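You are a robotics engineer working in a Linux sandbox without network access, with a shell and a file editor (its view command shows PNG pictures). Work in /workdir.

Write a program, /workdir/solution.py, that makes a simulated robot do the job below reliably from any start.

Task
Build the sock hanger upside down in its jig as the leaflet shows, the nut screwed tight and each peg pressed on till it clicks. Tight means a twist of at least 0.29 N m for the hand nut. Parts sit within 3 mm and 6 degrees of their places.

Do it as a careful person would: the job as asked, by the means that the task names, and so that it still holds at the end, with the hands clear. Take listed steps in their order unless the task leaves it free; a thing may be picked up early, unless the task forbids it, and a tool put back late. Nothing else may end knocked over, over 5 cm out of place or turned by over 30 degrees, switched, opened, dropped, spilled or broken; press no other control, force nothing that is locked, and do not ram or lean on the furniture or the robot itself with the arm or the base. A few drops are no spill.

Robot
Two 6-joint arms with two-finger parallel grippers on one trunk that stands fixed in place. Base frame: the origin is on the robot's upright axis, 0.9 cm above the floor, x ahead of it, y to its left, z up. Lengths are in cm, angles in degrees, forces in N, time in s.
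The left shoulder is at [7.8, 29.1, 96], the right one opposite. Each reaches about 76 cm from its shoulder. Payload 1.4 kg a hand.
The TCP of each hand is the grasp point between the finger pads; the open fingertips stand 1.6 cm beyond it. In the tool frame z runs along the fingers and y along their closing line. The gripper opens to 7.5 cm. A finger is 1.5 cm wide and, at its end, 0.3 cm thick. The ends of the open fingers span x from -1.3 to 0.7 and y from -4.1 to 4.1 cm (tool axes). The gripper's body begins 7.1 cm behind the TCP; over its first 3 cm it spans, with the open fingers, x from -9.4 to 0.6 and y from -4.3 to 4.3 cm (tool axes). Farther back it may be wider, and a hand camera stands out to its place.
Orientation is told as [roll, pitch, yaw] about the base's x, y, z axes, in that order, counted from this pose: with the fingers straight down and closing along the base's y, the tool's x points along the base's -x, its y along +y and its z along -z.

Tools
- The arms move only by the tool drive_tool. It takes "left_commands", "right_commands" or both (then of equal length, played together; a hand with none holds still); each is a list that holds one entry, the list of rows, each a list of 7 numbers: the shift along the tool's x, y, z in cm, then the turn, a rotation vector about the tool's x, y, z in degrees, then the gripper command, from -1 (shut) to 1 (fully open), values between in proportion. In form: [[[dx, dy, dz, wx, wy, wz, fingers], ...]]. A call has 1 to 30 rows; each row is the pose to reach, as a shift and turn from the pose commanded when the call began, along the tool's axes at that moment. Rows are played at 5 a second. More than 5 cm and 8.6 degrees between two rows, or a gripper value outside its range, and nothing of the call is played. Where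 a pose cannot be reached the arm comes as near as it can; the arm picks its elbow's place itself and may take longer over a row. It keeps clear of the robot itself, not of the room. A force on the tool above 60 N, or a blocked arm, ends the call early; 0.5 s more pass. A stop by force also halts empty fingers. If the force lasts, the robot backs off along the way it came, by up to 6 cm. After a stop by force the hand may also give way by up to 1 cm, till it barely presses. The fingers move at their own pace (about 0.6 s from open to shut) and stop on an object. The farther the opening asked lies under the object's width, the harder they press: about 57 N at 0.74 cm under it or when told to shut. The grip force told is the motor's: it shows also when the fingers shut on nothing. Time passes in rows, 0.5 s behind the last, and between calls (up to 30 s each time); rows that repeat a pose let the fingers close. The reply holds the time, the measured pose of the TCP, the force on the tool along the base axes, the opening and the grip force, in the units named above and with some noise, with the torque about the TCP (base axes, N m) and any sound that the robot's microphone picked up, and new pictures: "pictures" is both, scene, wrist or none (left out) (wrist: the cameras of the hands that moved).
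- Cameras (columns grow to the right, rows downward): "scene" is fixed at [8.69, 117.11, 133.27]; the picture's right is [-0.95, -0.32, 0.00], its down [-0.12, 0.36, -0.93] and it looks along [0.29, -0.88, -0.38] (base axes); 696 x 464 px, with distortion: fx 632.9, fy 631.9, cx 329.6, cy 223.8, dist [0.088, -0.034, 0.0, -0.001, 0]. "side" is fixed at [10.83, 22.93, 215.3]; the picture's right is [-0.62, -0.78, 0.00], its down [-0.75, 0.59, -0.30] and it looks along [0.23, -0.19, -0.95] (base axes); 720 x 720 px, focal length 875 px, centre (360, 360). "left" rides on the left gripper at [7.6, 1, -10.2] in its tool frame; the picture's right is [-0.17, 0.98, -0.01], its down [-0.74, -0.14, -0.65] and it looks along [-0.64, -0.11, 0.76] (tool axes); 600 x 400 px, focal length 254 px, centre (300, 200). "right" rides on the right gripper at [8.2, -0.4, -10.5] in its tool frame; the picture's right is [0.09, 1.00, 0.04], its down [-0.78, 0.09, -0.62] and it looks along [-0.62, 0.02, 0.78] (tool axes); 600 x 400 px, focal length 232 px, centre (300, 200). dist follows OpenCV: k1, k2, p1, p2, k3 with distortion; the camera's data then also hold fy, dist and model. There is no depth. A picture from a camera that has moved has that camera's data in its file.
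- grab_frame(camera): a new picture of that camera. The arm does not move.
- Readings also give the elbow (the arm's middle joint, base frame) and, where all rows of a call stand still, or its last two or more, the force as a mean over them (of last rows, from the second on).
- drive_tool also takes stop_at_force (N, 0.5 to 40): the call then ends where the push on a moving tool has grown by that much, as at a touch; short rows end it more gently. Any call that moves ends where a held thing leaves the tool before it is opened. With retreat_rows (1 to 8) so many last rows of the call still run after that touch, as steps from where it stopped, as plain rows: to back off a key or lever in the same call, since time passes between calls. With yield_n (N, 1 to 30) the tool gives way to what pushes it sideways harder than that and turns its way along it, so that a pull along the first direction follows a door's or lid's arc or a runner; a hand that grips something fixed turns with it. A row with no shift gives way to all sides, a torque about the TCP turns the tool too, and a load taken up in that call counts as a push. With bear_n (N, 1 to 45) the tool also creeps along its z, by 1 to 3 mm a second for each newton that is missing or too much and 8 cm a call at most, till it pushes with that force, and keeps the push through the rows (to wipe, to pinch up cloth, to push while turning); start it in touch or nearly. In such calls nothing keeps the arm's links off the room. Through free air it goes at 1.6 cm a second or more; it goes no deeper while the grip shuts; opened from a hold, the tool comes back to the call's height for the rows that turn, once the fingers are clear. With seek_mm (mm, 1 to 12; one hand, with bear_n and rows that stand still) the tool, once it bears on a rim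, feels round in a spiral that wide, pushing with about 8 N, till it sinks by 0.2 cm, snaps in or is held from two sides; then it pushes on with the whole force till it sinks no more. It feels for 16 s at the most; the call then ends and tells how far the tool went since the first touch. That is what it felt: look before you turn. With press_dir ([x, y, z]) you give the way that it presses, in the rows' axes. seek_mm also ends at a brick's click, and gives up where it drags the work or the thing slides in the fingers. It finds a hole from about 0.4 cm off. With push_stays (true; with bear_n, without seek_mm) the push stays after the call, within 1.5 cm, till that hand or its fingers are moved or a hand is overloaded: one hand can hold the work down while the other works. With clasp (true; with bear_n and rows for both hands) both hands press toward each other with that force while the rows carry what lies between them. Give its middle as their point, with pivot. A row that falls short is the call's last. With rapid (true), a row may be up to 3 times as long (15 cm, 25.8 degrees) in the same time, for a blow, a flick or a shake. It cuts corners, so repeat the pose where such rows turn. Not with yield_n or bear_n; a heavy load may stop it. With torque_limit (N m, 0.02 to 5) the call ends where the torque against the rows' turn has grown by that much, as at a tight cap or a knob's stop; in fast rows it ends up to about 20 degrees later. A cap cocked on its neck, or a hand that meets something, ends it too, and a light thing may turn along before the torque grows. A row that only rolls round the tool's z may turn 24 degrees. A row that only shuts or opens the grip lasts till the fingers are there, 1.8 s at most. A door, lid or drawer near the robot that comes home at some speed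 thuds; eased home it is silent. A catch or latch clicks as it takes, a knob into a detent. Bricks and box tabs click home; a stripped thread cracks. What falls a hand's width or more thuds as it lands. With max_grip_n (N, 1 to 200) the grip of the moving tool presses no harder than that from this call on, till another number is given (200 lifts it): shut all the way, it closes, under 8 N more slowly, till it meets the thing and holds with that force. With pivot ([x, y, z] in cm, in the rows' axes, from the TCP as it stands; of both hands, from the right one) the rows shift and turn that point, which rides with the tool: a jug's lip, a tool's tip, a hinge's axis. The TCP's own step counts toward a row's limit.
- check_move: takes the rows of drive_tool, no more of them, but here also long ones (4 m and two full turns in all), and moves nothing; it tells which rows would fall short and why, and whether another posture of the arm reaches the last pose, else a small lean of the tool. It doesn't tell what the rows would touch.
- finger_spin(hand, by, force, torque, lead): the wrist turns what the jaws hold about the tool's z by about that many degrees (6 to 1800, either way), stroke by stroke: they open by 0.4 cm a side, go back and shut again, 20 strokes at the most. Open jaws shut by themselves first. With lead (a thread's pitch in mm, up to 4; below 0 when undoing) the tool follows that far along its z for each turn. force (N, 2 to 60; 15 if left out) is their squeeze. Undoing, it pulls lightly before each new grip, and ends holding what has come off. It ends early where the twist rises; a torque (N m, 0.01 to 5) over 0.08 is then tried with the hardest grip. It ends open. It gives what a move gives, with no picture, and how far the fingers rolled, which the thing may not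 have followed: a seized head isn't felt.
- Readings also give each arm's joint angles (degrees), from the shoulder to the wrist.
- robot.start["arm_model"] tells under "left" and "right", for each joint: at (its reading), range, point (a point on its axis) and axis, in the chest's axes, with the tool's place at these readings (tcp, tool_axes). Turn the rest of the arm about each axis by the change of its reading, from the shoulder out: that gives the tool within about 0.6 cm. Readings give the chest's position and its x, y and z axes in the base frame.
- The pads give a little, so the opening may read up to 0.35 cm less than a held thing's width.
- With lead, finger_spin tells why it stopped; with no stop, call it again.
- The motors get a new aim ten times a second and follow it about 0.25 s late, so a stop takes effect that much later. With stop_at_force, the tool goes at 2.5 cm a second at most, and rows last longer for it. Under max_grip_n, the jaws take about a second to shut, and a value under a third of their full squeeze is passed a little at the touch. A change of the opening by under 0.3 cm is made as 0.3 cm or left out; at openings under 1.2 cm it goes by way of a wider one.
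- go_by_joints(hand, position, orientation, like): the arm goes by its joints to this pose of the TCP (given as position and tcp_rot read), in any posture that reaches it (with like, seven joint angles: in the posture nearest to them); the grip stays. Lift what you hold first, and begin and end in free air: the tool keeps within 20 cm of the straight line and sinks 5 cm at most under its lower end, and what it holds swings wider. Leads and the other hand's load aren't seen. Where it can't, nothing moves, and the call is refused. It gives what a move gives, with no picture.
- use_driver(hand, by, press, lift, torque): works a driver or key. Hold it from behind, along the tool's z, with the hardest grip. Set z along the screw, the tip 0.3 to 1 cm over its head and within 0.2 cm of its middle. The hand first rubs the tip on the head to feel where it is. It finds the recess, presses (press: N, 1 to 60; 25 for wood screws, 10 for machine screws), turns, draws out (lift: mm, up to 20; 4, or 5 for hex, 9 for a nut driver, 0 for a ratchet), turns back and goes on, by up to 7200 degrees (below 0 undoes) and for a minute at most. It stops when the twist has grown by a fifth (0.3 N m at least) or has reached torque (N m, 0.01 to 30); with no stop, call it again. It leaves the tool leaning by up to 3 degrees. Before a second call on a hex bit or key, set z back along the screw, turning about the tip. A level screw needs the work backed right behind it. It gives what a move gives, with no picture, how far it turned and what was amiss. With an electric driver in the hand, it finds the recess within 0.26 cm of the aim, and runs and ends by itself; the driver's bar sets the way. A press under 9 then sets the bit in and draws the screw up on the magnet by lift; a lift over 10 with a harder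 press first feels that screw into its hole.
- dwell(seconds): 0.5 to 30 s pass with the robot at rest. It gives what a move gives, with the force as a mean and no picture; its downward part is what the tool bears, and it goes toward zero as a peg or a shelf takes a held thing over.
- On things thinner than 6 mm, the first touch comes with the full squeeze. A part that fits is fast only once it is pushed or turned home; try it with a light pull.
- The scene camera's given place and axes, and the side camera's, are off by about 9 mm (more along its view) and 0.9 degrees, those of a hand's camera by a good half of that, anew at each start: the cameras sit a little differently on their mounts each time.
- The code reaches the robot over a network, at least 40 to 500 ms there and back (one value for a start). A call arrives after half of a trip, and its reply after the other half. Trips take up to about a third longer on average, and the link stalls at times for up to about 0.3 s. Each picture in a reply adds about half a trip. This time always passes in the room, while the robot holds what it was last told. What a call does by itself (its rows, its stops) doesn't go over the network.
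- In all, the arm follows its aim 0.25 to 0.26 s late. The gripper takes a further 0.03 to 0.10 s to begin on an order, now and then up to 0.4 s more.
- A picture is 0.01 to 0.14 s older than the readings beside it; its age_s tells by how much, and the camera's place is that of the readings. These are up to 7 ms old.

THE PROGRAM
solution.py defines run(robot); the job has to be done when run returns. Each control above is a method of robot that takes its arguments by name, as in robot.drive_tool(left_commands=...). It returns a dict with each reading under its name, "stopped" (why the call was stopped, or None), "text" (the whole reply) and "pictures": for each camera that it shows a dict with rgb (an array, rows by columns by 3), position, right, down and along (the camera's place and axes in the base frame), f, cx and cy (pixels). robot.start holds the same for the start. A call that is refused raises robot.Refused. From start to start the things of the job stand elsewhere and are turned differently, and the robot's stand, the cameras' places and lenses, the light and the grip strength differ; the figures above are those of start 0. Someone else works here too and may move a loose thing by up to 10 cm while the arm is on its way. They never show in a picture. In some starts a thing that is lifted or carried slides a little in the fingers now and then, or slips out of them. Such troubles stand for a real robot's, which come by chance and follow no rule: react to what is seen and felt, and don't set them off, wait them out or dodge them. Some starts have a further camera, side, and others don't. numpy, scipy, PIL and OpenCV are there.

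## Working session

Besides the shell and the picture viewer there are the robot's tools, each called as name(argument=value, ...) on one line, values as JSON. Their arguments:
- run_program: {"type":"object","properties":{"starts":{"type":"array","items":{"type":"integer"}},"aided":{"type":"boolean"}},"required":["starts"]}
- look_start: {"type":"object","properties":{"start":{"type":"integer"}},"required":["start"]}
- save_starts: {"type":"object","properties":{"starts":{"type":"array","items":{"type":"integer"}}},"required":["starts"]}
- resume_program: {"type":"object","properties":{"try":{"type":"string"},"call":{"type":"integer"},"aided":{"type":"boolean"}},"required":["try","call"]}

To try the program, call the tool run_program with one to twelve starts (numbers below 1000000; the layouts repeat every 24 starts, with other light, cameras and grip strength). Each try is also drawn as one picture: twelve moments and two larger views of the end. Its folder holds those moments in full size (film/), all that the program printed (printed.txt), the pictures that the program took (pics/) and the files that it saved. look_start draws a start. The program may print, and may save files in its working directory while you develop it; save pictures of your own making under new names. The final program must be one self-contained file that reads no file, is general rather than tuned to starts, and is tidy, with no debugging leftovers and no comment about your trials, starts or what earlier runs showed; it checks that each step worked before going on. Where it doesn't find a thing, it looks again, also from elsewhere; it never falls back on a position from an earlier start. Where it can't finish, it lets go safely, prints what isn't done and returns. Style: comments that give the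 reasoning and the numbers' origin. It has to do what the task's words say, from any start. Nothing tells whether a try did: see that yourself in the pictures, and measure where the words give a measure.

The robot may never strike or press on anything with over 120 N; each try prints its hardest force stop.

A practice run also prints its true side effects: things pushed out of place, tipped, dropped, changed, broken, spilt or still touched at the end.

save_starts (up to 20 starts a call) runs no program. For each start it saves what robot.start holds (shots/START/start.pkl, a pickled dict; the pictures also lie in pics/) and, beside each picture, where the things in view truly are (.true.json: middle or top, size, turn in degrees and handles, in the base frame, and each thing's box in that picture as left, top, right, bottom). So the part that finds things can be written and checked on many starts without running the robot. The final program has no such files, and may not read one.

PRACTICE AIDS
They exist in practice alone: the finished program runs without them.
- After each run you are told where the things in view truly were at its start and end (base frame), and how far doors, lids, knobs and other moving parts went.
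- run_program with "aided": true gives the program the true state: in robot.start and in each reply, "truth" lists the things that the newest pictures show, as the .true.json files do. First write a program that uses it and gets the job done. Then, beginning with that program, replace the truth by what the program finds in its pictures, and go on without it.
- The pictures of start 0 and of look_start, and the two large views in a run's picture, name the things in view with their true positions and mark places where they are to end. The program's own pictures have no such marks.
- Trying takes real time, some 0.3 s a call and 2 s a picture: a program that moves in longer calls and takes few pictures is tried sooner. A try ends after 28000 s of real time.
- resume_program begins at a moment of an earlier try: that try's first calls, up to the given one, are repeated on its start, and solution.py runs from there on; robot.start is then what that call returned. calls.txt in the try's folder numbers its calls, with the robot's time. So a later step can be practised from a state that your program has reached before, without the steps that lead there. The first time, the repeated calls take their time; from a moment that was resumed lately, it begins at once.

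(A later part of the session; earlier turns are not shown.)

```bash
cd /workdir && cat src/10_geom.py src/20_shape.py src/25_kit.py
```

```text
import collections
import contextlib
import functools
import itertools
import math

import cv2
import numpy as np
from scipy import ndimage
from scipy.spatial.transform import Rotation

cv2.setNumThreads(1)

# ---------------------------------------------------------------------------
# Geometry. Lengths are in cm and angles in degrees; poses are 4 x 4 matrices.
# ---------------------------------------------------------------------------

X, Y, Z = np.eye(3)
RAD = math.pi / 180
DOWN = np.diag([-1.0, 1.0, -1.0])  # the tool's axes with the fingers straight down


def turn(vector):
    """The rotation matrix of a rotation vector."""
    return cv2.Rodrigues(np.asarray(vector, float) * RAD)[0]


def turn_of(matrix):
    """The rotation vector of a rotation matrix."""
    return Rotation.from_matrix(matrix).as_rotvec(degrees=True)


def pose(position=(0, 0, 0), axes=np.eye(3)):
    out = np.eye(4)
    out[:3, :3], out[:3, 3] = axes, position
    return out


def inverse(frame):
    return pose(-frame[:3, :3].T @ frame[:3, 3], frame[:3, :3].T)


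def apply(frame, points):
    return np.asarray(points, float) @ frame[:3, :3].T + frame[:3, 3]


def nudged(frame, shift, spin=(0, 0, 0)):
    """A pose shifted, and turned about its own origin, along the outer axes."""
    return pose(frame[:3, 3] + shift, turn(spin) @ frame[:3, :3])


def norm(vector):
    return np.linalg.norm(vector, axis=-1)


def unit(vector):
    return vector / (norm(vector)[..., None] + 1e-12)


def cross_matrix(v):
    return np.array([[0, -v[2], v[1]], [v[2], 0, -v[0]], [-v[1], v[0], 0]])


def heading(vector):
    return math.atan2(vector[1], vector[0]) / RAD


def angle_between(a, b):
    return math.acos(np.clip(unit(a) @ unit(b), -1, 1)) / RAD


def swing(a, b):
    """The smallest rotation vector that lays direction a on direction b."""
    return unit(np.cross(a, b)) * angle_between(a, b)


def ramp(value, zero, one):
    return np.clip((value - zero) / (one - zero), 0, 1)


# ---------------------------------------------------------------------------
# The arms' kinematics. The link lengths are those of robot.start["arm_model"].
# Joints are counted alike for both arms: all zero with the upper arm upright
# and the forearm and the fingers pointing ahead.
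# ---------------------------------------------------------------------------

MOUNT = {"left": np.array([6.0, 30.0, 96.0]), "right": np.array([6.0, -30.0, 96.0])}
SHOULDER, UPPER_ARM, FOREARM, WRIST = 2.0, 26.4, np.array([24.5, 0.0, 6.0]), 7.4
MAX_SPAN = 51.2  # from the shoulder to the wrist's first joint
WRIST_TO_TCP = np.array([4.4, 0.0, 16.63])
TOOL_AT_ZERO = np.array([[0, 0, 1.0], [0, 1, 0], [-1, 0, 0]])
JOINT_MIN = np.array([-140.0, -88, -64, -88, -88, -118])  # the elbow's is 12 degrees short of straight
JOINT_MAX = np.array([140.0, 118, 85, 88, 88, 118])


def chain(side, joints):
    """The TCP's pose, and a point on and the direction of each joint's axis."""
    yaw = turn(Z * joints[0])
    shoulder = MOUNT[side] + yaw[:, 0] * SHOULDER
    link = yaw @ turn(Y * joints[1])
    elbow = shoulder + link[:, 2] * UPPER_ARM
    link = link @ turn(Y * joints[2])
    cuff = elbow + link @ FOREARM
    pitch = link @ turn(Y * joints[3])
    wrist = cuff + pitch[:, 0] * WRIST
    link = pitch @ turn(Z * joints[4])
    tool = link @ turn(X * joints[5]) @ TOOL_AT_ZERO
    points = np.array([MOUNT[side], shoulder, elbow, cuff, wrist, wrist])
    axes = np.array([Z, yaw[:, 1], yaw[:, 1], yaw[:, 1], pitch[:, 2], link[:, 0]])
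    return pose(wrist + tool @ WRIST_TO_TCP, tool), points, axes


def jacobian(side, joints, point):
    """Shift of a point that rides with the tool, and the tool's turn, per degree of each joint."""
    _, points, axes = chain(side, joints)
    return np.vstack([np.cross(axes, point - points).T * RAD, axes.T])


def solve_joints(side, tools):
    """Closed-form inverse kinematics, elbow up, for one pose or many. Out of reach, it falls short."""
    axes = tools[..., :3, :3]
    x, y, z = np.moveaxis(tools[..., :3, 3] - axes @ WRIST_TO_TCP - MOUNT[side], -1, 0)
    yaw = np.arctan2(y, x)
    first, second, third = np.moveaxis(axes @ TOOL_AT_ZERO.T, (-2, -1), (0, 1))
    ahead, aside = np.cos(yaw) * first + np.sin(yaw) * second, np.cos(yaw) * second - np.sin(yaw) * first
    pitch = np.arctan2(-third[0], ahead[0])
    out, up = np.hypot(x, y) - SHOULDER - WRIST * np.cos(pitch), z + WRIST * np.sin(pitch)
    upper, fore, span = UPPER_ARM, norm(FOREARM), np.minimum(np.hypot(out, up), MAX_SPAN)
    shoulder = np.arctan2(out, up) - np.arccos(np.clip((upper**2 + span**2 - fore**2) / (2 * upper * span), -1, 1))
    elbow = np.arcsin(np.clip((upper**2 + fore**2 - span**2) / (2 * upper * fore), -1, 1)) + math.asin(FOREARM[2] / fore)
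    return np.stack([yaw, shoulder, elbow, pitch - shoulder - elbow,
                     np.arcsin(np.clip(aside[0], -1, 1)), np.arctan2(-aside[2], aside[1])], -1) / RAD


def joint_room(joints):
    """How far the nearest joint is from its end; a nearly straight elbow, which steers badly, counts less."""
    return np.minimum((joints - JOINT_MIN - (0, 0, 8, 0, 0, 0)) * (1, 1, 0.5, 1, 1, 1), JOINT_MAX - joints).min(-1)


def tool_axes(yaw, tilt):
    """Fingers closing level, leaning out by tilt (camera side down) toward the heading yaw."""
    return turn(Z * yaw) @ turn(-Y * tilt) @ DOWN


# ---------------------------------------------------------------------------
# Shapes: every thing is a union of convex solids. The same solids give the
# edges to fit in pictures, what hides what, and the room the hands must keep.
# ---------------------------------------------------------------------------

def circle(radius, z, x=0.0, y=0.0, sides=24):
    angles = np.arange(sides) * 2 * math.pi / sides
    return np.stack([x + radius * np.cos(angles), y + radius * np.sin(angles), np.full(sides, z)], 1)


def lathe(profile, x=0.0, y=0.0, sides=24):
    """A solid of revolution, as a stack of rings, from (radius, height) pairs."""
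    return np.array([circle(radius, z, x, y, sides) for radius, z in profile])


def frustum(*levels):
    """A stack of rectangles, each given as (x0, x1, y0, y1, z)."""
    return np.array([[(x0, y0, z), (x1, y0, z), (x1, y1, z), (x0, y1, z)] for x0, x1, y0, y1, z in levels], float)


def box(x0, x1, y0, y1, z0, z1):
    return frustum((x0, x1, y0, y1, z0), (x0, x1, y0, y1, z1))


def slab(outline, half_width):
    """An outline in the x-z plane, drawn out along y."""
    return np.array([[(x, y, z) for x, z in outline] for y in (-half_width, half_width)], float)


def four_times(solid, first=0):
    return [solid @ turn(Z * (first + 90 * k)).T for k in range(4)]


class Shape:
    """Convex solids, with points sampled along their edges and along the rims of holes."""

    def __init__(self, solids, step, rims=()):
        self.corners = [solid.reshape(-1, 3) for solid in solids]
        self.centres = np.array([corners.mean(0) for corners in self.corners])
        self.radii = np.array([norm(c - m).max() for c, m in zip(self.corners, self.centres)])
        every = np.vstack(self.corners)
        self.middle = (every.min(0) + every.max(0)) / 2
        self.radius = norm(every - self.middle).max()
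        self.planes = []
        edges = []  # start, end and the normals of the two faces
        for rings, centre in zip(solids, self.centres):
            onward = np.roll(rings, -1, 1)
            sides = unit(np.cross(onward[1:] - rings[:-1], rings[1:] - onward[:-1]))
            sides *= np.sign(((rings[:-1] - centre) * sides).sum(-1))[..., None]
            caps = unit(np.cross(rings[[0, -1]], onward[[0, -1]]).sum(1))
            caps *= np.sign(((rings[[0, -1], 0] - centre) * caps).sum(-1))[:, None]
            normals = np.vstack([sides.reshape(-1, 3), caps])
            self.planes.append((normals, (rings.reshape(-1, 3) @ normals.T).max(0)))
            tiers = np.concatenate([caps[0] + 0 * sides[:1], sides, caps[1] + 0 * sides[:1]])
            edges.append(np.stack([rings, onward, tiers[:-1], tiers[1:]], 2).reshape(-1, 4, 3))
            edges.append(np.stack([rings[:-1], rings[1:], sides, np.roll(sides, 1, 1)], 2).reshape(-1, 4, 3))
        for rim in rims:
            edges.append(np.stack([rim, np.roll(rim, -1, 0), Z + 0 * rim, Z + 0 * rim], 1))
        edges = np.vstack(edges)
        lengths = norm(edges[:, 1] - edges[:, 0])
        counts = np.ceil(lengths / step + 0.01).astype(int)
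        along = np.concatenate([(np.arange(n) + 0.5) / n for n in counts])[:, None]
        start, end, self.face_a, self.face_b = np.repeat(edges, counts, 0).transpose(1, 0, 2)
        self.points = start + along * (end - start)
        self.tangents = unit(end - start)
        self.lengths = np.repeat(lengths / counts, counts)
        bend = (self.face_a * self.face_b).sum(1)
        self.is_rim = bend > 0.99999
        self.is_sharp = bend < 0.6  # flatter folds show only as an outline
        for normals, limits in self.planes:  # and seams between solids don't show at all
            for probes in (self.points + k * (self.face_a - self.face_b) for k in (0.02, -0.02)):
                self.is_sharp &= (probes @ normals.T - limits).max(1) > 0

    def hides(self, eye, points):
        """Which points lie behind the shape as seen from eye (all in the shape's frame)."""
        hidden = np.zeros(len(points), bool)
        reach = norm(points - eye)
        rays = (points - eye) / reach[:, None]
        offsets = self.centres - eye
        near = (offsets**2).sum(1) - (rays @ offsets.T)**2 < self.radii**2
        for k in np.flatnonzero(near.any(0)):
            normals, limits = self.planes[k]
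            chosen = np.flatnonzero(near[:, k] & ~hidden)
            rate = rays[chosen] @ normals.T + 1e-12
            at = (limits - normals @ eye - 0.004) / rate
            enter = np.where(rate < 0, at, 0).max(1, initial=0)
            leave = np.where(rate > 0, at, np.inf).min(1, initial=np.inf)
            hidden[chosen] = (enter < leave) & (enter < reach[chosen])
        return hidden

    def distances(self, points, within):
        """How far points are from the shape, never overrated; within at the most."""
        out = np.full(len(points), float(within))
        near = norm(points[:, None] - self.centres) - self.radii < within
        for k in np.flatnonzero(near.any(0)):
            normals, limits = self.planes[k]
            out[near[:, k]] = np.minimum(out[near[:, k]], (points[near[:, k]] @ normals.T - limits).max(1))
        return out

    def cloud(self, step):
        """The corners and edges, thinned to about one point a step."""
        points = np.vstack(self.corners + [self.points])
        return points[np.unique(np.round(points / step), axis=0, return_index=True)[1]]


# ---------------------------------------------------------------------------
# The kit. Its dimensions were measured in close pictures from many sides, at
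# the size at which a hanger arm is 14.4 cm long; the estimator finds the size
# of the kit at hand. Each part has its origin in the middle of its foot and z
# upward, as it will sit in the hanger.
# ---------------------------------------------------------------------------

PLATE = 0.8  # thickness of the jig's base and of the pin board
DECK = 7.6  # height of the jig's posts and of the hub's plate, on which the arms lie
PIN_RADIUS, PIN_HEIGHT, SCREW_HEIGHT = 2.86, 1.05, 3.1  # on the hub
ARM_HALF_WIDTH, ARM_HEIGHT, ARM_HOLE, ARM_STUDS = 0.75, 1.07, -6.065, {"yellow": -0.765, "blue": 5.98}
DISC_RADIUS, DISC_HEIGHT = 2.76, 0.8
NUT_RADIUS, NUT_HEIGHT = 1.31, 1.54
PEG_RADIUS, PEG_LENGTH = 0.805, 5.33
STUD_RADIUS, STUD_HEIGHT = 0.27, 0.91
LEAFLET_LEAN = 29
TABLE_GUESS = 74.0  # a usual table; it only starts the search, and the cameras find the true height


def stud(foot, x=0.0, y=0.0, height=STUD_HEIGHT, radius=STUD_RADIUS):
    return lathe([(radius, foot), (radius, foot + height)], x, y, 12)


PEG_JAW = ([(0.46, 1.27), (0.74, 1.27), (0.57, 3.08), (0.21, 3.08)],
           [(0, 3.08), (0.57, 3.08), (0.635, 4.2), (0.32, PEG_LENGTH), (0, 4.98)])
SHAPES = {
    "jig": Shape([solid @ turn(Z * 45).T for solid in (box(-12.97, 12.97, -12.97, 12.97, 0, PLATE),
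                                                       box(-3.81, 3.81, -3.81, 3.81, PLATE, 7.05))]
                 + four_times(box(9.7, 15.39, -1.1, 1.1, PLATE, DECK)), 0.6),
    "hub": Shape([lathe([(4.63, -0.39), (4.63, 0)], sides=64), lathe([(0.86, 0), (0.86, ARM_HEIGHT)]),
                  stud(ARM_HEIGHT, height=SCREW_HEIGHT - ARM_HEIGHT, radius=0.36)]
                 + four_times(stud(0, PIN_RADIUS, height=PIN_HEIGHT))
                 + four_times(box(1.95, 4.42, 0.845, 1.1, 0, 0.62)) + four_times(box(1.95, 4.42, -1.1, -0.845, 0, 0.62)),
                 0.27),
    "board": Shape([box(-8.15, 8.15, -8.15, 8.15, 0, PLATE)]
                   + [stud(PLATE, x, y, 0.7, 0.245) for x in (-5.48, 0, 5.48) for y in (-5.48, 0, 5.48)], 0.47),
    "leaflet": Shape([box(0, 0.3, -21, 21, 0, 30) @ turn(Y * LEAFLET_LEAN).T], 1.0),
    "arm": Shape([box(-7.2, 7.2, -ARM_HALF_WIDTH, ARM_HALF_WIDTH, 0, ARM_HEIGHT)]
                 + [stud(ARM_HEIGHT, x) for x in ARM_STUDS.values()], 0.27, [circle(0.34, ARM_HEIGHT, ARM_HOLE, sides=12)]),
    "disc": Shape([lathe([(DISC_RADIUS, 0), (DISC_RADIUS, DISC_HEIGHT)], sides=48)], 0.27,
                  [circle(0.41, DISC_HEIGHT, sides=12)]),
    "nut": Shape([lathe([(NUT_RADIUS, 0), (NUT_RADIUS, 1.3), (1.17, NUT_HEIGHT)]), stud(NUT_HEIGHT)], 0.19),
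    "peg": Shape([lathe([(PEG_RADIUS, 0), (PEG_RADIUS, 1.27)])]
                 + [slab([(side * x, z) for x, z in outline], 0.578) for side in (1, -1) for outline in PEG_JAW], 0.17),
}
CLOUDS = {kind: SHAPES[kind].cloud(0.5) for kind in ("arm", "disc", "nut", "peg")}

# The robot's own shapes, measured the same way. A finger's origin lies on its pad, level with the TCP.
FINGER_TIP, FINGER_WAIST = (-0.7, 0.54, 0, 0.283, 1.58), (-2.93, 0.535, 0.066, 0.75, -1.06)
FINGER_ROOT, FINGER_END = (-5.9, 0.595, 0.329, 2.337, -4.975), (-5.9, 0.595, 0.37, 2.52, -6.2)
SHUT_TIP = frustum((*FINGER_TIP[:2], -FINGER_TIP[3], *FINGER_TIP[3:]))[0]
PALM = Shape([box(-9.4, 0.7, -7, 7, -9, -5.7)], 5)  # as far as it hides things from its camera
SHELF = Shape([box(-9, 15, -42.5, 42.5, 79, 87.5), lathe([(5, 87), (5, 150)])], 5)  # the arms stand on it


@functools.lru_cache(64)
def fingers_at(gap):
    solids = frustum(FINGER_TIP, FINGER_WAIST), frustum(FINGER_WAIST, FINGER_ROOT, FINGER_END)
    return Shape([(solid + Y * gap / 2) * (1, side, 1) for side in (1, -1) for solid in solids], 0.27)
```

```bash
cd /workdir && cat src/30_vision.py src/35_estimator.py
```

```text
# ---------------------------------------------------------------------------
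# Pictures and colours
# ---------------------------------------------------------------------------

# Hue (degrees), its spread between lightings, and saturation of each material after white balance.
COLOURS = {"teal": (174, 24, 0.58), "blue": (219, 17, 0.6), "yellow": (52, 10, 0.72),
           "red": (2, 15, 0.72), "orange": (25, 12, 0.68), "wood": (31, 16, 0.46)}


def hsv(rgb):
    """Hue in degrees, saturation (damped in the dark, where it is mostly grain) and value."""
    hue, saturation, value = cv2.split(cv2.cvtColor(rgb, cv2.COLOR_RGB2HSV))
    return hue, saturation * value / (value + 6), value


def angle_gap(a, b):
    return (a - b + 180) % 360 - 180


def likeness(rgb, material, tint=None):
    """How much each pixel looks like a material, 0 to 1; tint is its hue and saturation, once seen."""
    hue, saturation, value = hsv(rgb)
    if material == "dark":
        return np.interp(value, (15, 45, 150), (1, 0.68, 0)) * ramp(saturation, 0.6, 0.25)
    if material == "print":  # many thin dark lines on a pale ground
        ground = cv2.morphologyEx(value, cv2.MORPH_CLOSE, np.ones((5, 5), np.uint8))
        return ramp(cv2.blur(np.float32((value < 0.85 * ground) & (ground > 80)), (25, 25)), 0.01, 0.07)
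    if material == "white":
        return ramp(value, 70, 220) * ramp(saturation, 0.35, 0.12)
    mean, spread, full = COLOURS[material]
    if tint is not None:
        mean, spread, full = tint[0], 0.7 * spread, tint[1]
    return ramp(np.abs(angle_gap(hue, mean)), 1.9 * spread, 0.8 * spread) * ramp(saturation, 0.35 * full, 0.85 * full)


class Picture:
    """A hand camera's picture, white-balanced. Its camera looks along its z; x is right and y down."""

    def __init__(self, data, gains, model):
        rgb = np.ascontiguousarray(data["rgb"])
        self.focal = np.array([data["f"], data.get("fy", data["f"])], float)
        self.centre = np.array([data["cx"], data["cy"]]) - 0.5  # pixel middles lie at whole numbers here
        if np.any(data.get("dist", 0)):
            matrix = np.array([[self.focal[0], 0, self.centre[0]], [0, self.focal[1], self.centre[1]], [0, 0, 1]])
            rgb = cv2.undistort(rgb, matrix, np.asarray(data["dist"], float))
        self.rgb = rgb.astype(np.float32) * np.float32(gains)
        self.size = np.array(rgb.shape[1::-1])
        self.pose, self.joints, self.hidden = model.camera, model.joints, None

    def project(self, points):
        """Pixels and depths of points in the room."""
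        local = apply(inverse(self.pose), points)
        return local[..., :2] / np.maximum(local[..., 2:], 0.5) * self.focal + self.centre, local[..., 2]

    def contains(self, points, border=3):
        pixels, depth = self.project(points)
        return (depth > 2) & (pixels > border).all(-1) & (pixels < self.size - 1 - border).all(-1)

    def on_level(self, pixels, height):
        """Where the rays through pixels meet a level plane."""
        flat = (np.asarray(pixels, float) - self.centre) / self.focal
        rays = np.concatenate([flat, np.ones_like(flat[..., :1])], -1) @ self.pose[:3, :3].T
        return self.pose[:3, 3] + rays * (height - self.pose[2, 3]) / np.minimum(rays[..., 2:], -0.02)

    def sample(self, pixels):
        """Colours at a two-dimensional array of pixels."""
        return cv2.remap(self.rgb, pixels.astype(np.float32), None, cv2.INTER_LINEAR, borderMode=cv2.BORDER_REPLICATE)

    def mask(self, things, scale, grow=0):
        """The pixels that things cover."""
        out = np.zeros(self.rgb.shape[:2], np.uint8)
        for thing in things:
            frame, size = thing.pose, scale if thing.scales else 1.0
            for corners in thing.shape.corners:
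                pixels, depth = self.project(apply(frame, corners * size))
                if depth.max() > 2:
                    hull = cv2.convexHull(np.round(np.clip(pixels, -9000, 9000) * 8).astype(np.int32))
                    cv2.fillConvexPoly(out, hull, 1, shift=3)
        return (cv2.dilate(out, np.ones((2 * grow + 1,) * 2, np.uint8)) if grow else out) > 0


def white_balance(rgb):
    """Channel gains that make the commonest pale colour, the table's grey, neutral."""
    pixels = cv2.blur(rgb, (5, 5))[::4, ::4].reshape(-1, 3).astype(float)
    pixels = pixels[(pixels.min(1) > 30) & (pixels.max(1) < 245)]
    cast = np.log(pixels) - np.log(pixels).mean(1, keepdims=True)
    centre = np.zeros(3)
    for radius in (0.3, 0.2, 0.12, 0.08, 0.06, 0.06):
        near = norm(cast - centre) < radius
        if near.any():
            centre = np.median(cast[near], 0)
    return np.exp(-centre)


# ---------------------------------------------------------------------------
# Things, and fitting their edges in a picture
# ---------------------------------------------------------------------------

class Thing:
    """A shape with a pose: in the room, or in the tool's frame while a hand holds it."""

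    def __init__(self, kind, shape, material, frame, holder=None, scales=True):
        self.kind, self.shape, self.material = kind, shape, material
        self.frame, self.holder, self.scales = frame, holder, scales
        self.slot = None  # its rows in the estimator
        self.tints = {}  # its colour as each camera sees it
        self.mounted = False
        self.trust = self.bias = 0.0  # the evidence that it is there, and that it lies this way round

    @property
    def pose(self):
        return self.frame if self.holder is None else self.holder.pose @ self.frame

    @property
    def position(self):
        return self.pose[:3, 3]


class Fit:
    """A thing's model pulled onto the edges in a picture.

    The unknowns are seven: shift, turn and change of size, with the covariance prior. The result is
    their best value (change), the picture's own evidence on them (information, pull), and the share
    of the expected outline that was really found (support). Merit also counts the inner edges, and how closely.
    """

    STEP = 0.5  # pixels between the samples across an edge

    def __init__(self, picture, thing, scale, prior, others, tint, guess):
        self.picture, self.thing, self.tint = picture, thing, tint
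        self.start, self.size = thing.pose, scale if thing.scales else 1.0
        self.others = [(other.shape, inverse(other.pose), scale if other.scales else 1.0) for other in others]
        self.stiffness = np.linalg.inv(prior + 1e-9 * np.eye(7))
        self.change = np.append(guess, np.zeros(7 - len(guess)))
        self.support = self.merit = self.outline = self.surprise = self.shown = 0.0
        if not self.choose_edges(False):
            return
        slopes = self.edge_geometry()[2]
        doubt = np.sqrt(np.median(((slopes @ prior) * slopes).sum(1)))
        if doubt > 1.2:
            self.slide(min(3 * doubt + 1, 30))
        for reach in (6, 4, 3, 2, 1.5) if doubt > 1.2 else (3.5, 2, 1.5):
            if not self.choose_edges(reach <= 2):
                self.support = self.merit = 0.0
                return
            self.settle(reach)
        self.surprise = math.sqrt(self.change @ self.stiffness @ self.change)

    @property
    def pose(self):
        return nudged(self.start, self.change[:3], self.change[3:6])

    def choose_edges(self, with_folds):
        """Pick the edge samples that the camera sees; tells whether there are enough of them."""
        shape, frame, size, picture = self.thing.shape, self.pose, self.size + self.change[6], self.picture
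        camera = picture.pose[:3, 3]
        eye = apply(inverse(frame), camera) / size
        sight = unit(eye - shape.points)
        facing_a, facing_b = (shape.face_a * sight).sum(1), (shape.face_b * sight).sum(1)
        outer = (facing_a > 0) != (facing_b > 0)
        inner = (np.minimum(facing_a, facing_b) > 0.2) & (shape.is_sharp | shape.is_rim) & with_folds
        chosen = np.flatnonzero(outer | inner)
        whole = shape.lengths[outer].sum()
        chosen = chosen[picture.contains(apply(frame, shape.points[chosen] * size))]
        points, outer = shape.points[chosen], outer[chosen]
        across = np.cross(shape.tangents[chosen], sight[chosen])
        pixel = norm(eye - points) / picture.focal[0]
        spans = shape.lengths[chosen] * norm(across) / pixel
        across = unit(across)
        across *= np.where(((shape.face_a + shape.face_b)[chosen] * across).sum(1) < 0, -1, 1)[:, None]
        beside = across * 1.5 * pixel[:, None]
        seen = ~shape.hides(eye, points + 0.2 * beside * outer[:, None])
        # An outline with more of the same thing behind it is only a fold, without a change of colour.
        border = outer & ~shape.hides(eye, eye + 3 * (points + beside - eye))
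        whole -= shape.lengths[chosen][outer & ~(seen & border)].sum()
        seen &= border | with_folds
        probes = apply(frame, np.vstack([points + beside, points - beside]) * size)
        probes += 0.25 * unit(camera - probes)  # what the thing rests on doesn't hide it
        for other, into, other_size in self.others:
            covered = other.hides(apply(into, camera) / other_size, apply(into, probes) / other_size)
            seen &= ~covered.reshape(2, -1).any(0)
        self.points, self.across, self.border = points[seen], across[seen], border[seen]
        self.tangents, self.spans = shape.tangents[chosen][seen], np.minimum(spans[seen], 12)
        self.outline = self.spans[self.border].sum()
        self.shown = shape.lengths[chosen][seen & border].sum() / max(whole, 1e-6)
        return self.border.sum() >= 8 and self.outline > 15

    def edge_geometry(self):
        """The samples' pixels, outward normals, and motion along those per unit of each unknown."""
        picture, frame = self.picture, self.pose
        levers = self.points @ frame[:3, :3].T * (self.size + self.change[6])
        world = frame[:3, 3] + levers
        pixels, depth = picture.project(world)
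        along = picture.project(world + 0.01 * self.tangents @ frame[:3, :3].T)[0] - pixels
        outward = picture.project(world + 0.01 * self.across @ frame[:3, :3].T)[0] - pixels
        normals = unit(along[:, ::-1] * (1, -1))
        normals *= np.where((normals * outward).sum(1) < 0, -1, 1)[:, None]
        local = np.column_stack([normals * picture.focal, -(normals * (pixels - picture.centre)).sum(1)])
        by_shift = local / depth[:, None] @ picture.pose[:3, :3].T
        by_size = (by_shift * levers).sum(1) / self.size
        return pixels, normals, np.column_stack([by_shift, np.cross(levers, by_shift) * RAD, by_size])

    def edge_scores(self, pixels, normals, reach):
        """Along each normal: offsets, the contrast there, and how much it looks like this thing's edge."""
        pad = 4
        count = int(reach / self.STEP) + pad
        offsets = np.arange(-count, count + 1) * self.STEP
        lines = pixels[:, None] + offsets[:, None] * normals[:, None]
        aside = normals[:, None, ::-1] * (0.8, -0.8)
        colours = sum(self.picture.sample(lines + k * aside) for k in (-1, 0, 1)) / 3
        contrast = norm(colours[:, pad + 1:1 - pad] - colours[:, pad - 1:-1 - pad])
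        like = likeness(colours, self.thing.material, self.tint)
        inside, outside = like[:, :-2 * pad], like[:, 2 * pad:]
        fitting = np.where(self.border[:, None], ramp(inside - outside, 0.05, 0.5), np.maximum(inside, outside))
        return offsets[pad:-pad], contrast, fitting * contrast / (contrast + 12)

    def slide(self, reach):
        """Try every shift in the picture's plane: the way out of a poor first guess."""
        pixels, normals, slopes = self.edge_geometry()
        offsets, _, scores = self.edge_scores(pixels, normals, reach + 1)
        scores = ndimage.gaussian_filter1d(ndimage.maximum_filter1d(scores, 3, 1), 1.5, 1)
        grid = np.arange(-int(reach), int(reach) + 1)
        shifts = np.array(list(itertools.product(grid, grid)))
        shifts = shifts[norm(shifts) <= reach]
        columns = np.round((shifts @ normals.T - offsets[0]) / self.STEP).astype(int)
        totals = scores[np.arange(len(normals)), columns] @ self.spans * (1 - 0.2 * (norm(shifts) / reach)**2)
        wanted = normals @ shifts[totals.argmax()]
        self.change += np.linalg.solve(slopes.T @ slopes / len(slopes) + self.stiffness, slopes.T @ wanted / len(slopes))

    def settle(self, reach):
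        """Find the best edge within reach of each sample and move the model there, ignoring strays."""
        pixels, normals, slopes = self.edge_geometry()
        offsets, contrast, scores = self.edge_scores(pixels, normals, reach + 1.5)
        rows = np.arange(len(pixels))[:, None]
        peaks = contrast >= ndimage.maximum_filter1d(contrast, 3, 1)
        scores = scores * peaks * (np.abs(offsets) <= reach) * (1 - 0.4 * (offsets / reach)**2)
        best = np.clip(scores.argmax(1), 3, len(offsets) - 4)[:, None]
        window = best + np.arange(-3, 4)
        mass = np.maximum(contrast[rows, window] - 0.6 * contrast[rows, best], 1e-6)
        misses = (mass * offsets[window]).sum(1) / mass.sum(1)
        found = ramp(scores[rows, best][:, 0], 0.08, 0.35)
        # Neighbouring samples err alike, so an edge counts once in 5 pixels, at 0.45 pixels of scatter.
        weights = found * self.spans / 5 / 0.45**2 * np.where(self.border, 1.0, 0.5)
        weights *= min(1, 600 / self.spans.sum())
        # Three further unknowns take up what no pose explains: blur that fattens the outline, and a shift.
        design = np.column_stack([slopes, self.border, normals])
        wanted = misses + slopes @ self.change
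        fattening = 0.25 if self.thing.holder is None or self.thing.slot is None else 1.0  # a held part errs alike each time
        loose = np.diag([0.0] * 7 + [1 / fattening**2, 1 / 0.12**2, 1 / 0.12**2])
        held = loose + np.pad(self.stiffness, (0, 3))
        left = misses
        for width in (reach, 0.6 * reach, 0.4 * reach):
            trust = weights / (1 + (left / width)**2)**2
            normal, right = design.T @ (design * trust[:, None]), design.T @ (trust * wanted)
            solution = np.linalg.solve(normal + held, right)
            left = wanted - design @ solution
        self.change = solution[:7]
        share = normal[:7, 7:] @ np.linalg.inv((normal + loose)[7:, 7:])
        self.information, self.pull = normal[:7, :7] - share @ normal[7:, :7], right[:7] - share @ right[7:]
        hits = (found > 0.4) & (np.abs(left) < 1.0)
        # A long part fits along its sides anywhere, so the direction with the least outline has its own say.
        spans = self.spans * self.border
        weakest = spans * (normals @ np.linalg.eigh(normals.T @ (normals * spans[:, None]))[1][:, 0])**2
        self.support = min(spans @ hits / self.outline, (weakest @ hits + 1) / (weakest.sum() + 2) + 0.35)
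        self.merit = (found * np.exp(-(left / 0.8)**2)) @ self.spans / self.spans.sum()
        self.inside = (pixels - 2.5 * normals)[self.border & hits]
        self.dbg = (pixels, normals, misses, left, found, trust, hits)  #DBG
        self.dbg2 = (wanted, design)  #DBG


# ---------------------------------------------------------------------------
# The estimator: one Kalman filter over the errors of both arms and their
# cameras, the kit's size, and the pose of every thing. Each picture improves
# all of them, so the arms calibrate themselves while they work.
# ---------------------------------------------------------------------------

class ArmModel:
    """Where an arm's tool and camera truly are, given its motors' readings."""

    MOUNT, CAMERA, JOINTS, STRAY = slice(0, 6), slice(6, 12), slice(12, 34), slice(28, 34)
    # Standard deviations, after the robot's description and a calibration of its arms.
    DEVIATIONS = np.array([0.4, 0.4, 0.4, 0.6, 0.6, 0.3,  # the mount's shift and tilt
                           0.5, 0.5, 0.5, 0.45, 0.45, 0.45,  # the camera's shift and turn on its bracket
                           0.7, 0.7, 0.7, 2.8, 2.8, 2.8,  # the joints' zeros
                           0.3, 0.3, 0.4, 0.3,  # the sag of shoulder, elbow and two wrist joints
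                           0.07, 0.04, 0.04, 0.07, 0.07, 0.07,  # the gears' play, apart from its usual size
                           0.11, 0.07, 0.07, 0.14, 0.15, 0.13])  # what strays anew with each move
    USUAL_PLAY = np.array([0.15, 0.03, 0.03, 0.06, 0.12, 0.08])

    def __init__(self, side, camera_on_tool, slot):
        self.side, self.bracket, self.slot = side, camera_on_tool, slot
        self.errors = np.concatenate([np.zeros(22), self.USUAL_PLAY, np.zeros(6)])
        self.joints = np.zeros(6)
        self.lag = np.zeros(6)  # at which end of its play each gear stands, -1 to 1
        self.refresh()

    @staticmethod
    def terms(joints, lag, stray=np.ones(6)):
        """How the joints' errors add to their angles. Links sag by how far they stand out from the upright."""
        _, shoulder, elbow, pitch, swivel, _ = joints * RAD
        hand = shoulder + elbow + pitch
        sag = np.diag([0, math.sin(shoulder), math.cos(shoulder + elbow), math.tanh(2.5 * math.cos(hand)),
                       math.tanh(3 * math.sin(hand) * math.sin(swivel)), 0])
        return np.hstack([np.eye(6), sag[:, 1:5], -np.diag(lag), np.diag(stray)])

    def refresh(self):
        shift, spin = self.errors[self.MOUNT].reshape(2, 3)
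        self.mount = nudged(pose(MOUNT[self.side]), shift, spin) @ pose(-MOUNT[self.side])
        self.links = self.joints + self.terms(self.joints, self.lag) @ self.errors[self.JOINTS]
        self.pose = self.mount @ chain(self.side, self.links)[0]
        self.camera_on_tool = nudged(self.bracket, *self.errors[self.CAMERA].reshape(2, 3))
        self.camera = self.pose @ self.camera_on_tool

    def links_for(self, tools):
        """The true joint angles that put the tool at a pose."""
        return solve_joints(self.side, inverse(self.mount) @ tools)

    def joints_for(self, links):
        """The motor angles that take the joints from where they are to these true angles."""
        step = links - self.links
        lag = np.where(np.abs(step) > 0.05, np.sign(step), self.lag)
        return links - self.terms(links, lag, np.exp(-np.abs(step) / 3)) @ self.errors[self.JOINTS]


def doubt(shift, spin, axes=np.eye(3)):
    """The covariance of a pose, from standard deviations along and about some axes."""
    root = np.kron(np.eye(2), axes) * np.concatenate([shift * np.ones(3), spin * np.ones(3)])
    return root @ root.T


def carried(point, pivot):
    """Shift and turn at point that follow from a shift and a turn at pivot."""
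    out = np.eye(6)
    out[:3, 3:] = -cross_matrix(point - pivot) * RAD
    return out


class Estimator:
    def __init__(self):
        self.scale = 1.0
        self.covariance = np.array([[0.04**2]])  # sizes differ "by some percent"
        self.arms, self.things, self.spare_slots = [], [], []

    def grow(self, deviations):
        first = len(self.covariance)
        self.covariance = np.pad(self.covariance, (0, len(deviations)))
        slot = np.arange(first, first + len(deviations))
        self.covariance[slot, slot] = np.square(deviations)
        return slot

    def add_arm(self, side, camera_on_tool):
        self.arms.append(ArmModel(side, camera_on_tool, self.grow(ArmModel.DEVIATIONS)))
        return self.arms[-1]

    def arm_moved(self, arm, joints):
        """New readings: the stray errors are forgotten by how far the joints went or turned back."""
        step = joints - arm.joints
        lag = np.clip(arm.lag + step / 0.17, -1, 1)
        kept = np.exp(-np.abs(step) / 3 - np.abs(lag - arm.lag) / 4 - np.abs(step).max() / 20)
        slot = arm.slot[arm.STRAY]
        self.covariance[slot, :] *= kept[:, None]
        self.covariance[:, slot] *= kept
        self.covariance[slot, slot] += (1 - kept**2) * arm.DEVIATIONS[arm.STRAY]**2
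        arm.errors[arm.STRAY] *= kept
        # No model is exact, so a little of all else is forgotten too.
        self.covariance[arm.slot, arm.slot] += (1 - kept.min()) * (0.01 * arm.DEVIATIONS)**2
        self.covariance[0, 0] += (1 - kept.min()) * 0.0003**2
        arm.joints, arm.lag = joints, lag
        arm.refresh()

    def put(self, thing, covariance, on=None):
        """Enter a thing anew, with this doubt of its pose on top of the doubt of what it rests on."""
        if thing not in self.things:
            thing.slot = self.spare_slots.pop() if self.spare_slots else self.grow(np.zeros(6))
            self.things.append(thing)
        self.covariance[thing.slot, :] = self.covariance[:, thing.slot] = 0
        if on is not None:
            link = np.zeros((6, len(self.covariance)))
            link[:, on.slot] = carried(thing.position, on.position)
            link[:3, 0] = (thing.position - on.position) / self.scale * (1 if thing.mounted else Z)
            shared = link @ self.covariance
            self.covariance[thing.slot, :], self.covariance[:, thing.slot] = shared, shared.T
            self.covariance[np.ix_(thing.slot, thing.slot)] = shared @ link.T
        self.loosen(thing, covariance)

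    def loosen(self, thing, covariance):
        self.covariance[np.ix_(thing.slot, thing.slot)] += covariance

    def loosen_together(self, things, pivot, covariance):
        slots = np.concatenate([thing.slot for thing in things])
        link = np.vstack([carried(thing.position, pivot) for thing in things])
        self.covariance[np.ix_(slots, slots)] += link @ covariance @ link.T

    def forget(self, thing):
        self.things.remove(thing)
        self.spare_slots.append(thing.slot)
        thing.slot = None

    def link(self, arm, thing):
        """How the errors of the state show as a thing's shift, turn and size before an arm's camera."""
        out = np.zeros((7, len(self.covariance)))
        at, tool = thing.position, np.kron(np.eye(2), arm.pose[:3, :3])
        out[6, 0] = thing.scales
        out[:6, arm.slot[arm.CAMERA]] = -carried(at, arm.camera[:3, 3]) @ tool
        if thing.slot is not None:
            out[:6, thing.slot] = np.eye(6) if thing.holder is None else np.kron(np.eye(2), thing.holder.pose[:3, :3])
        for model, sign in ((arm, -1), (thing.holder, 1)):
            if model is not None:
                by_joint = jacobian(model.side, model.joints, at) @ model.terms(model.joints, model.lag)
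                out[:6, model.slot[model.MOUNT]] += sign * carried(at, MOUNT[model.side])
                out[:6, model.slot[model.JOINTS]] += sign * by_joint
        return out

    def fit(self, arm, picture, thing, others, slack=np.zeros((6, 6)), guess=()):
        """Fit a thing without believing the result yet; slack widens the search, guess shifts its start."""
        picture.pose = arm.camera
        link = self.link(arm, thing)
        prior = link @ self.covariance @ link.T + np.pad(slack, (0, 1))
        eye, sizes = picture.pose[:3, 3], {True: self.scale, False: 1.0}
        middle = apply(thing.pose, thing.shape.middle * sizes[thing.scales]) - eye
        near = []
        for other in others:
            offset = apply(other.pose, other.shape.middle * sizes[other.scales]) - eye
            foot = middle * np.clip(offset @ middle / (middle @ middle), 0, 1)
            if other is not thing and norm(offset - foot) < 1.1 * (other.shape.radius + thing.shape.radius) + 1:
                near.append(other)
        return Fit(picture, thing, self.scale, prior, near, thing.tints.get(arm.side), guess)

    def believe(self, arm, fit, scatter):
        """The Kalman update with a fit's evidence, in information form; scatter weakens the evidence."""
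        thing, link = fit.thing, self.link(arm, fit.thing)
        shared = self.covariance @ link.T
        gain = shared @ np.linalg.inv(scatter * np.eye(7) + fit.information @ link @ shared)
        change = gain @ fit.pull
        self.covariance -= gain @ fit.information @ shared.T
        self.covariance = (self.covariance + self.covariance.T) / 2
        self.scale += change[0]
        for model in self.arms:
            model.errors += change[model.slot]
            model.refresh()
        for other in self.things:
            other.frame = nudged(other.frame, change[other.slot[:3]], change[other.slot[3:]])
        fit.picture.pose = arm.camera
        if thing.material in COLOURS and len(fit.inside) > 10:
            hue, saturation, _ = hsv(fit.picture.sample(fit.inside[None]))
            usual = COLOURS[thing.material][0]
            seen = np.array([usual + np.median(angle_gap(hue, usual)), np.median(saturation)])
            thing.tints[arm.side] = 0.7 * thing.tints.get(arm.side, seen) + 0.3 * seen
```

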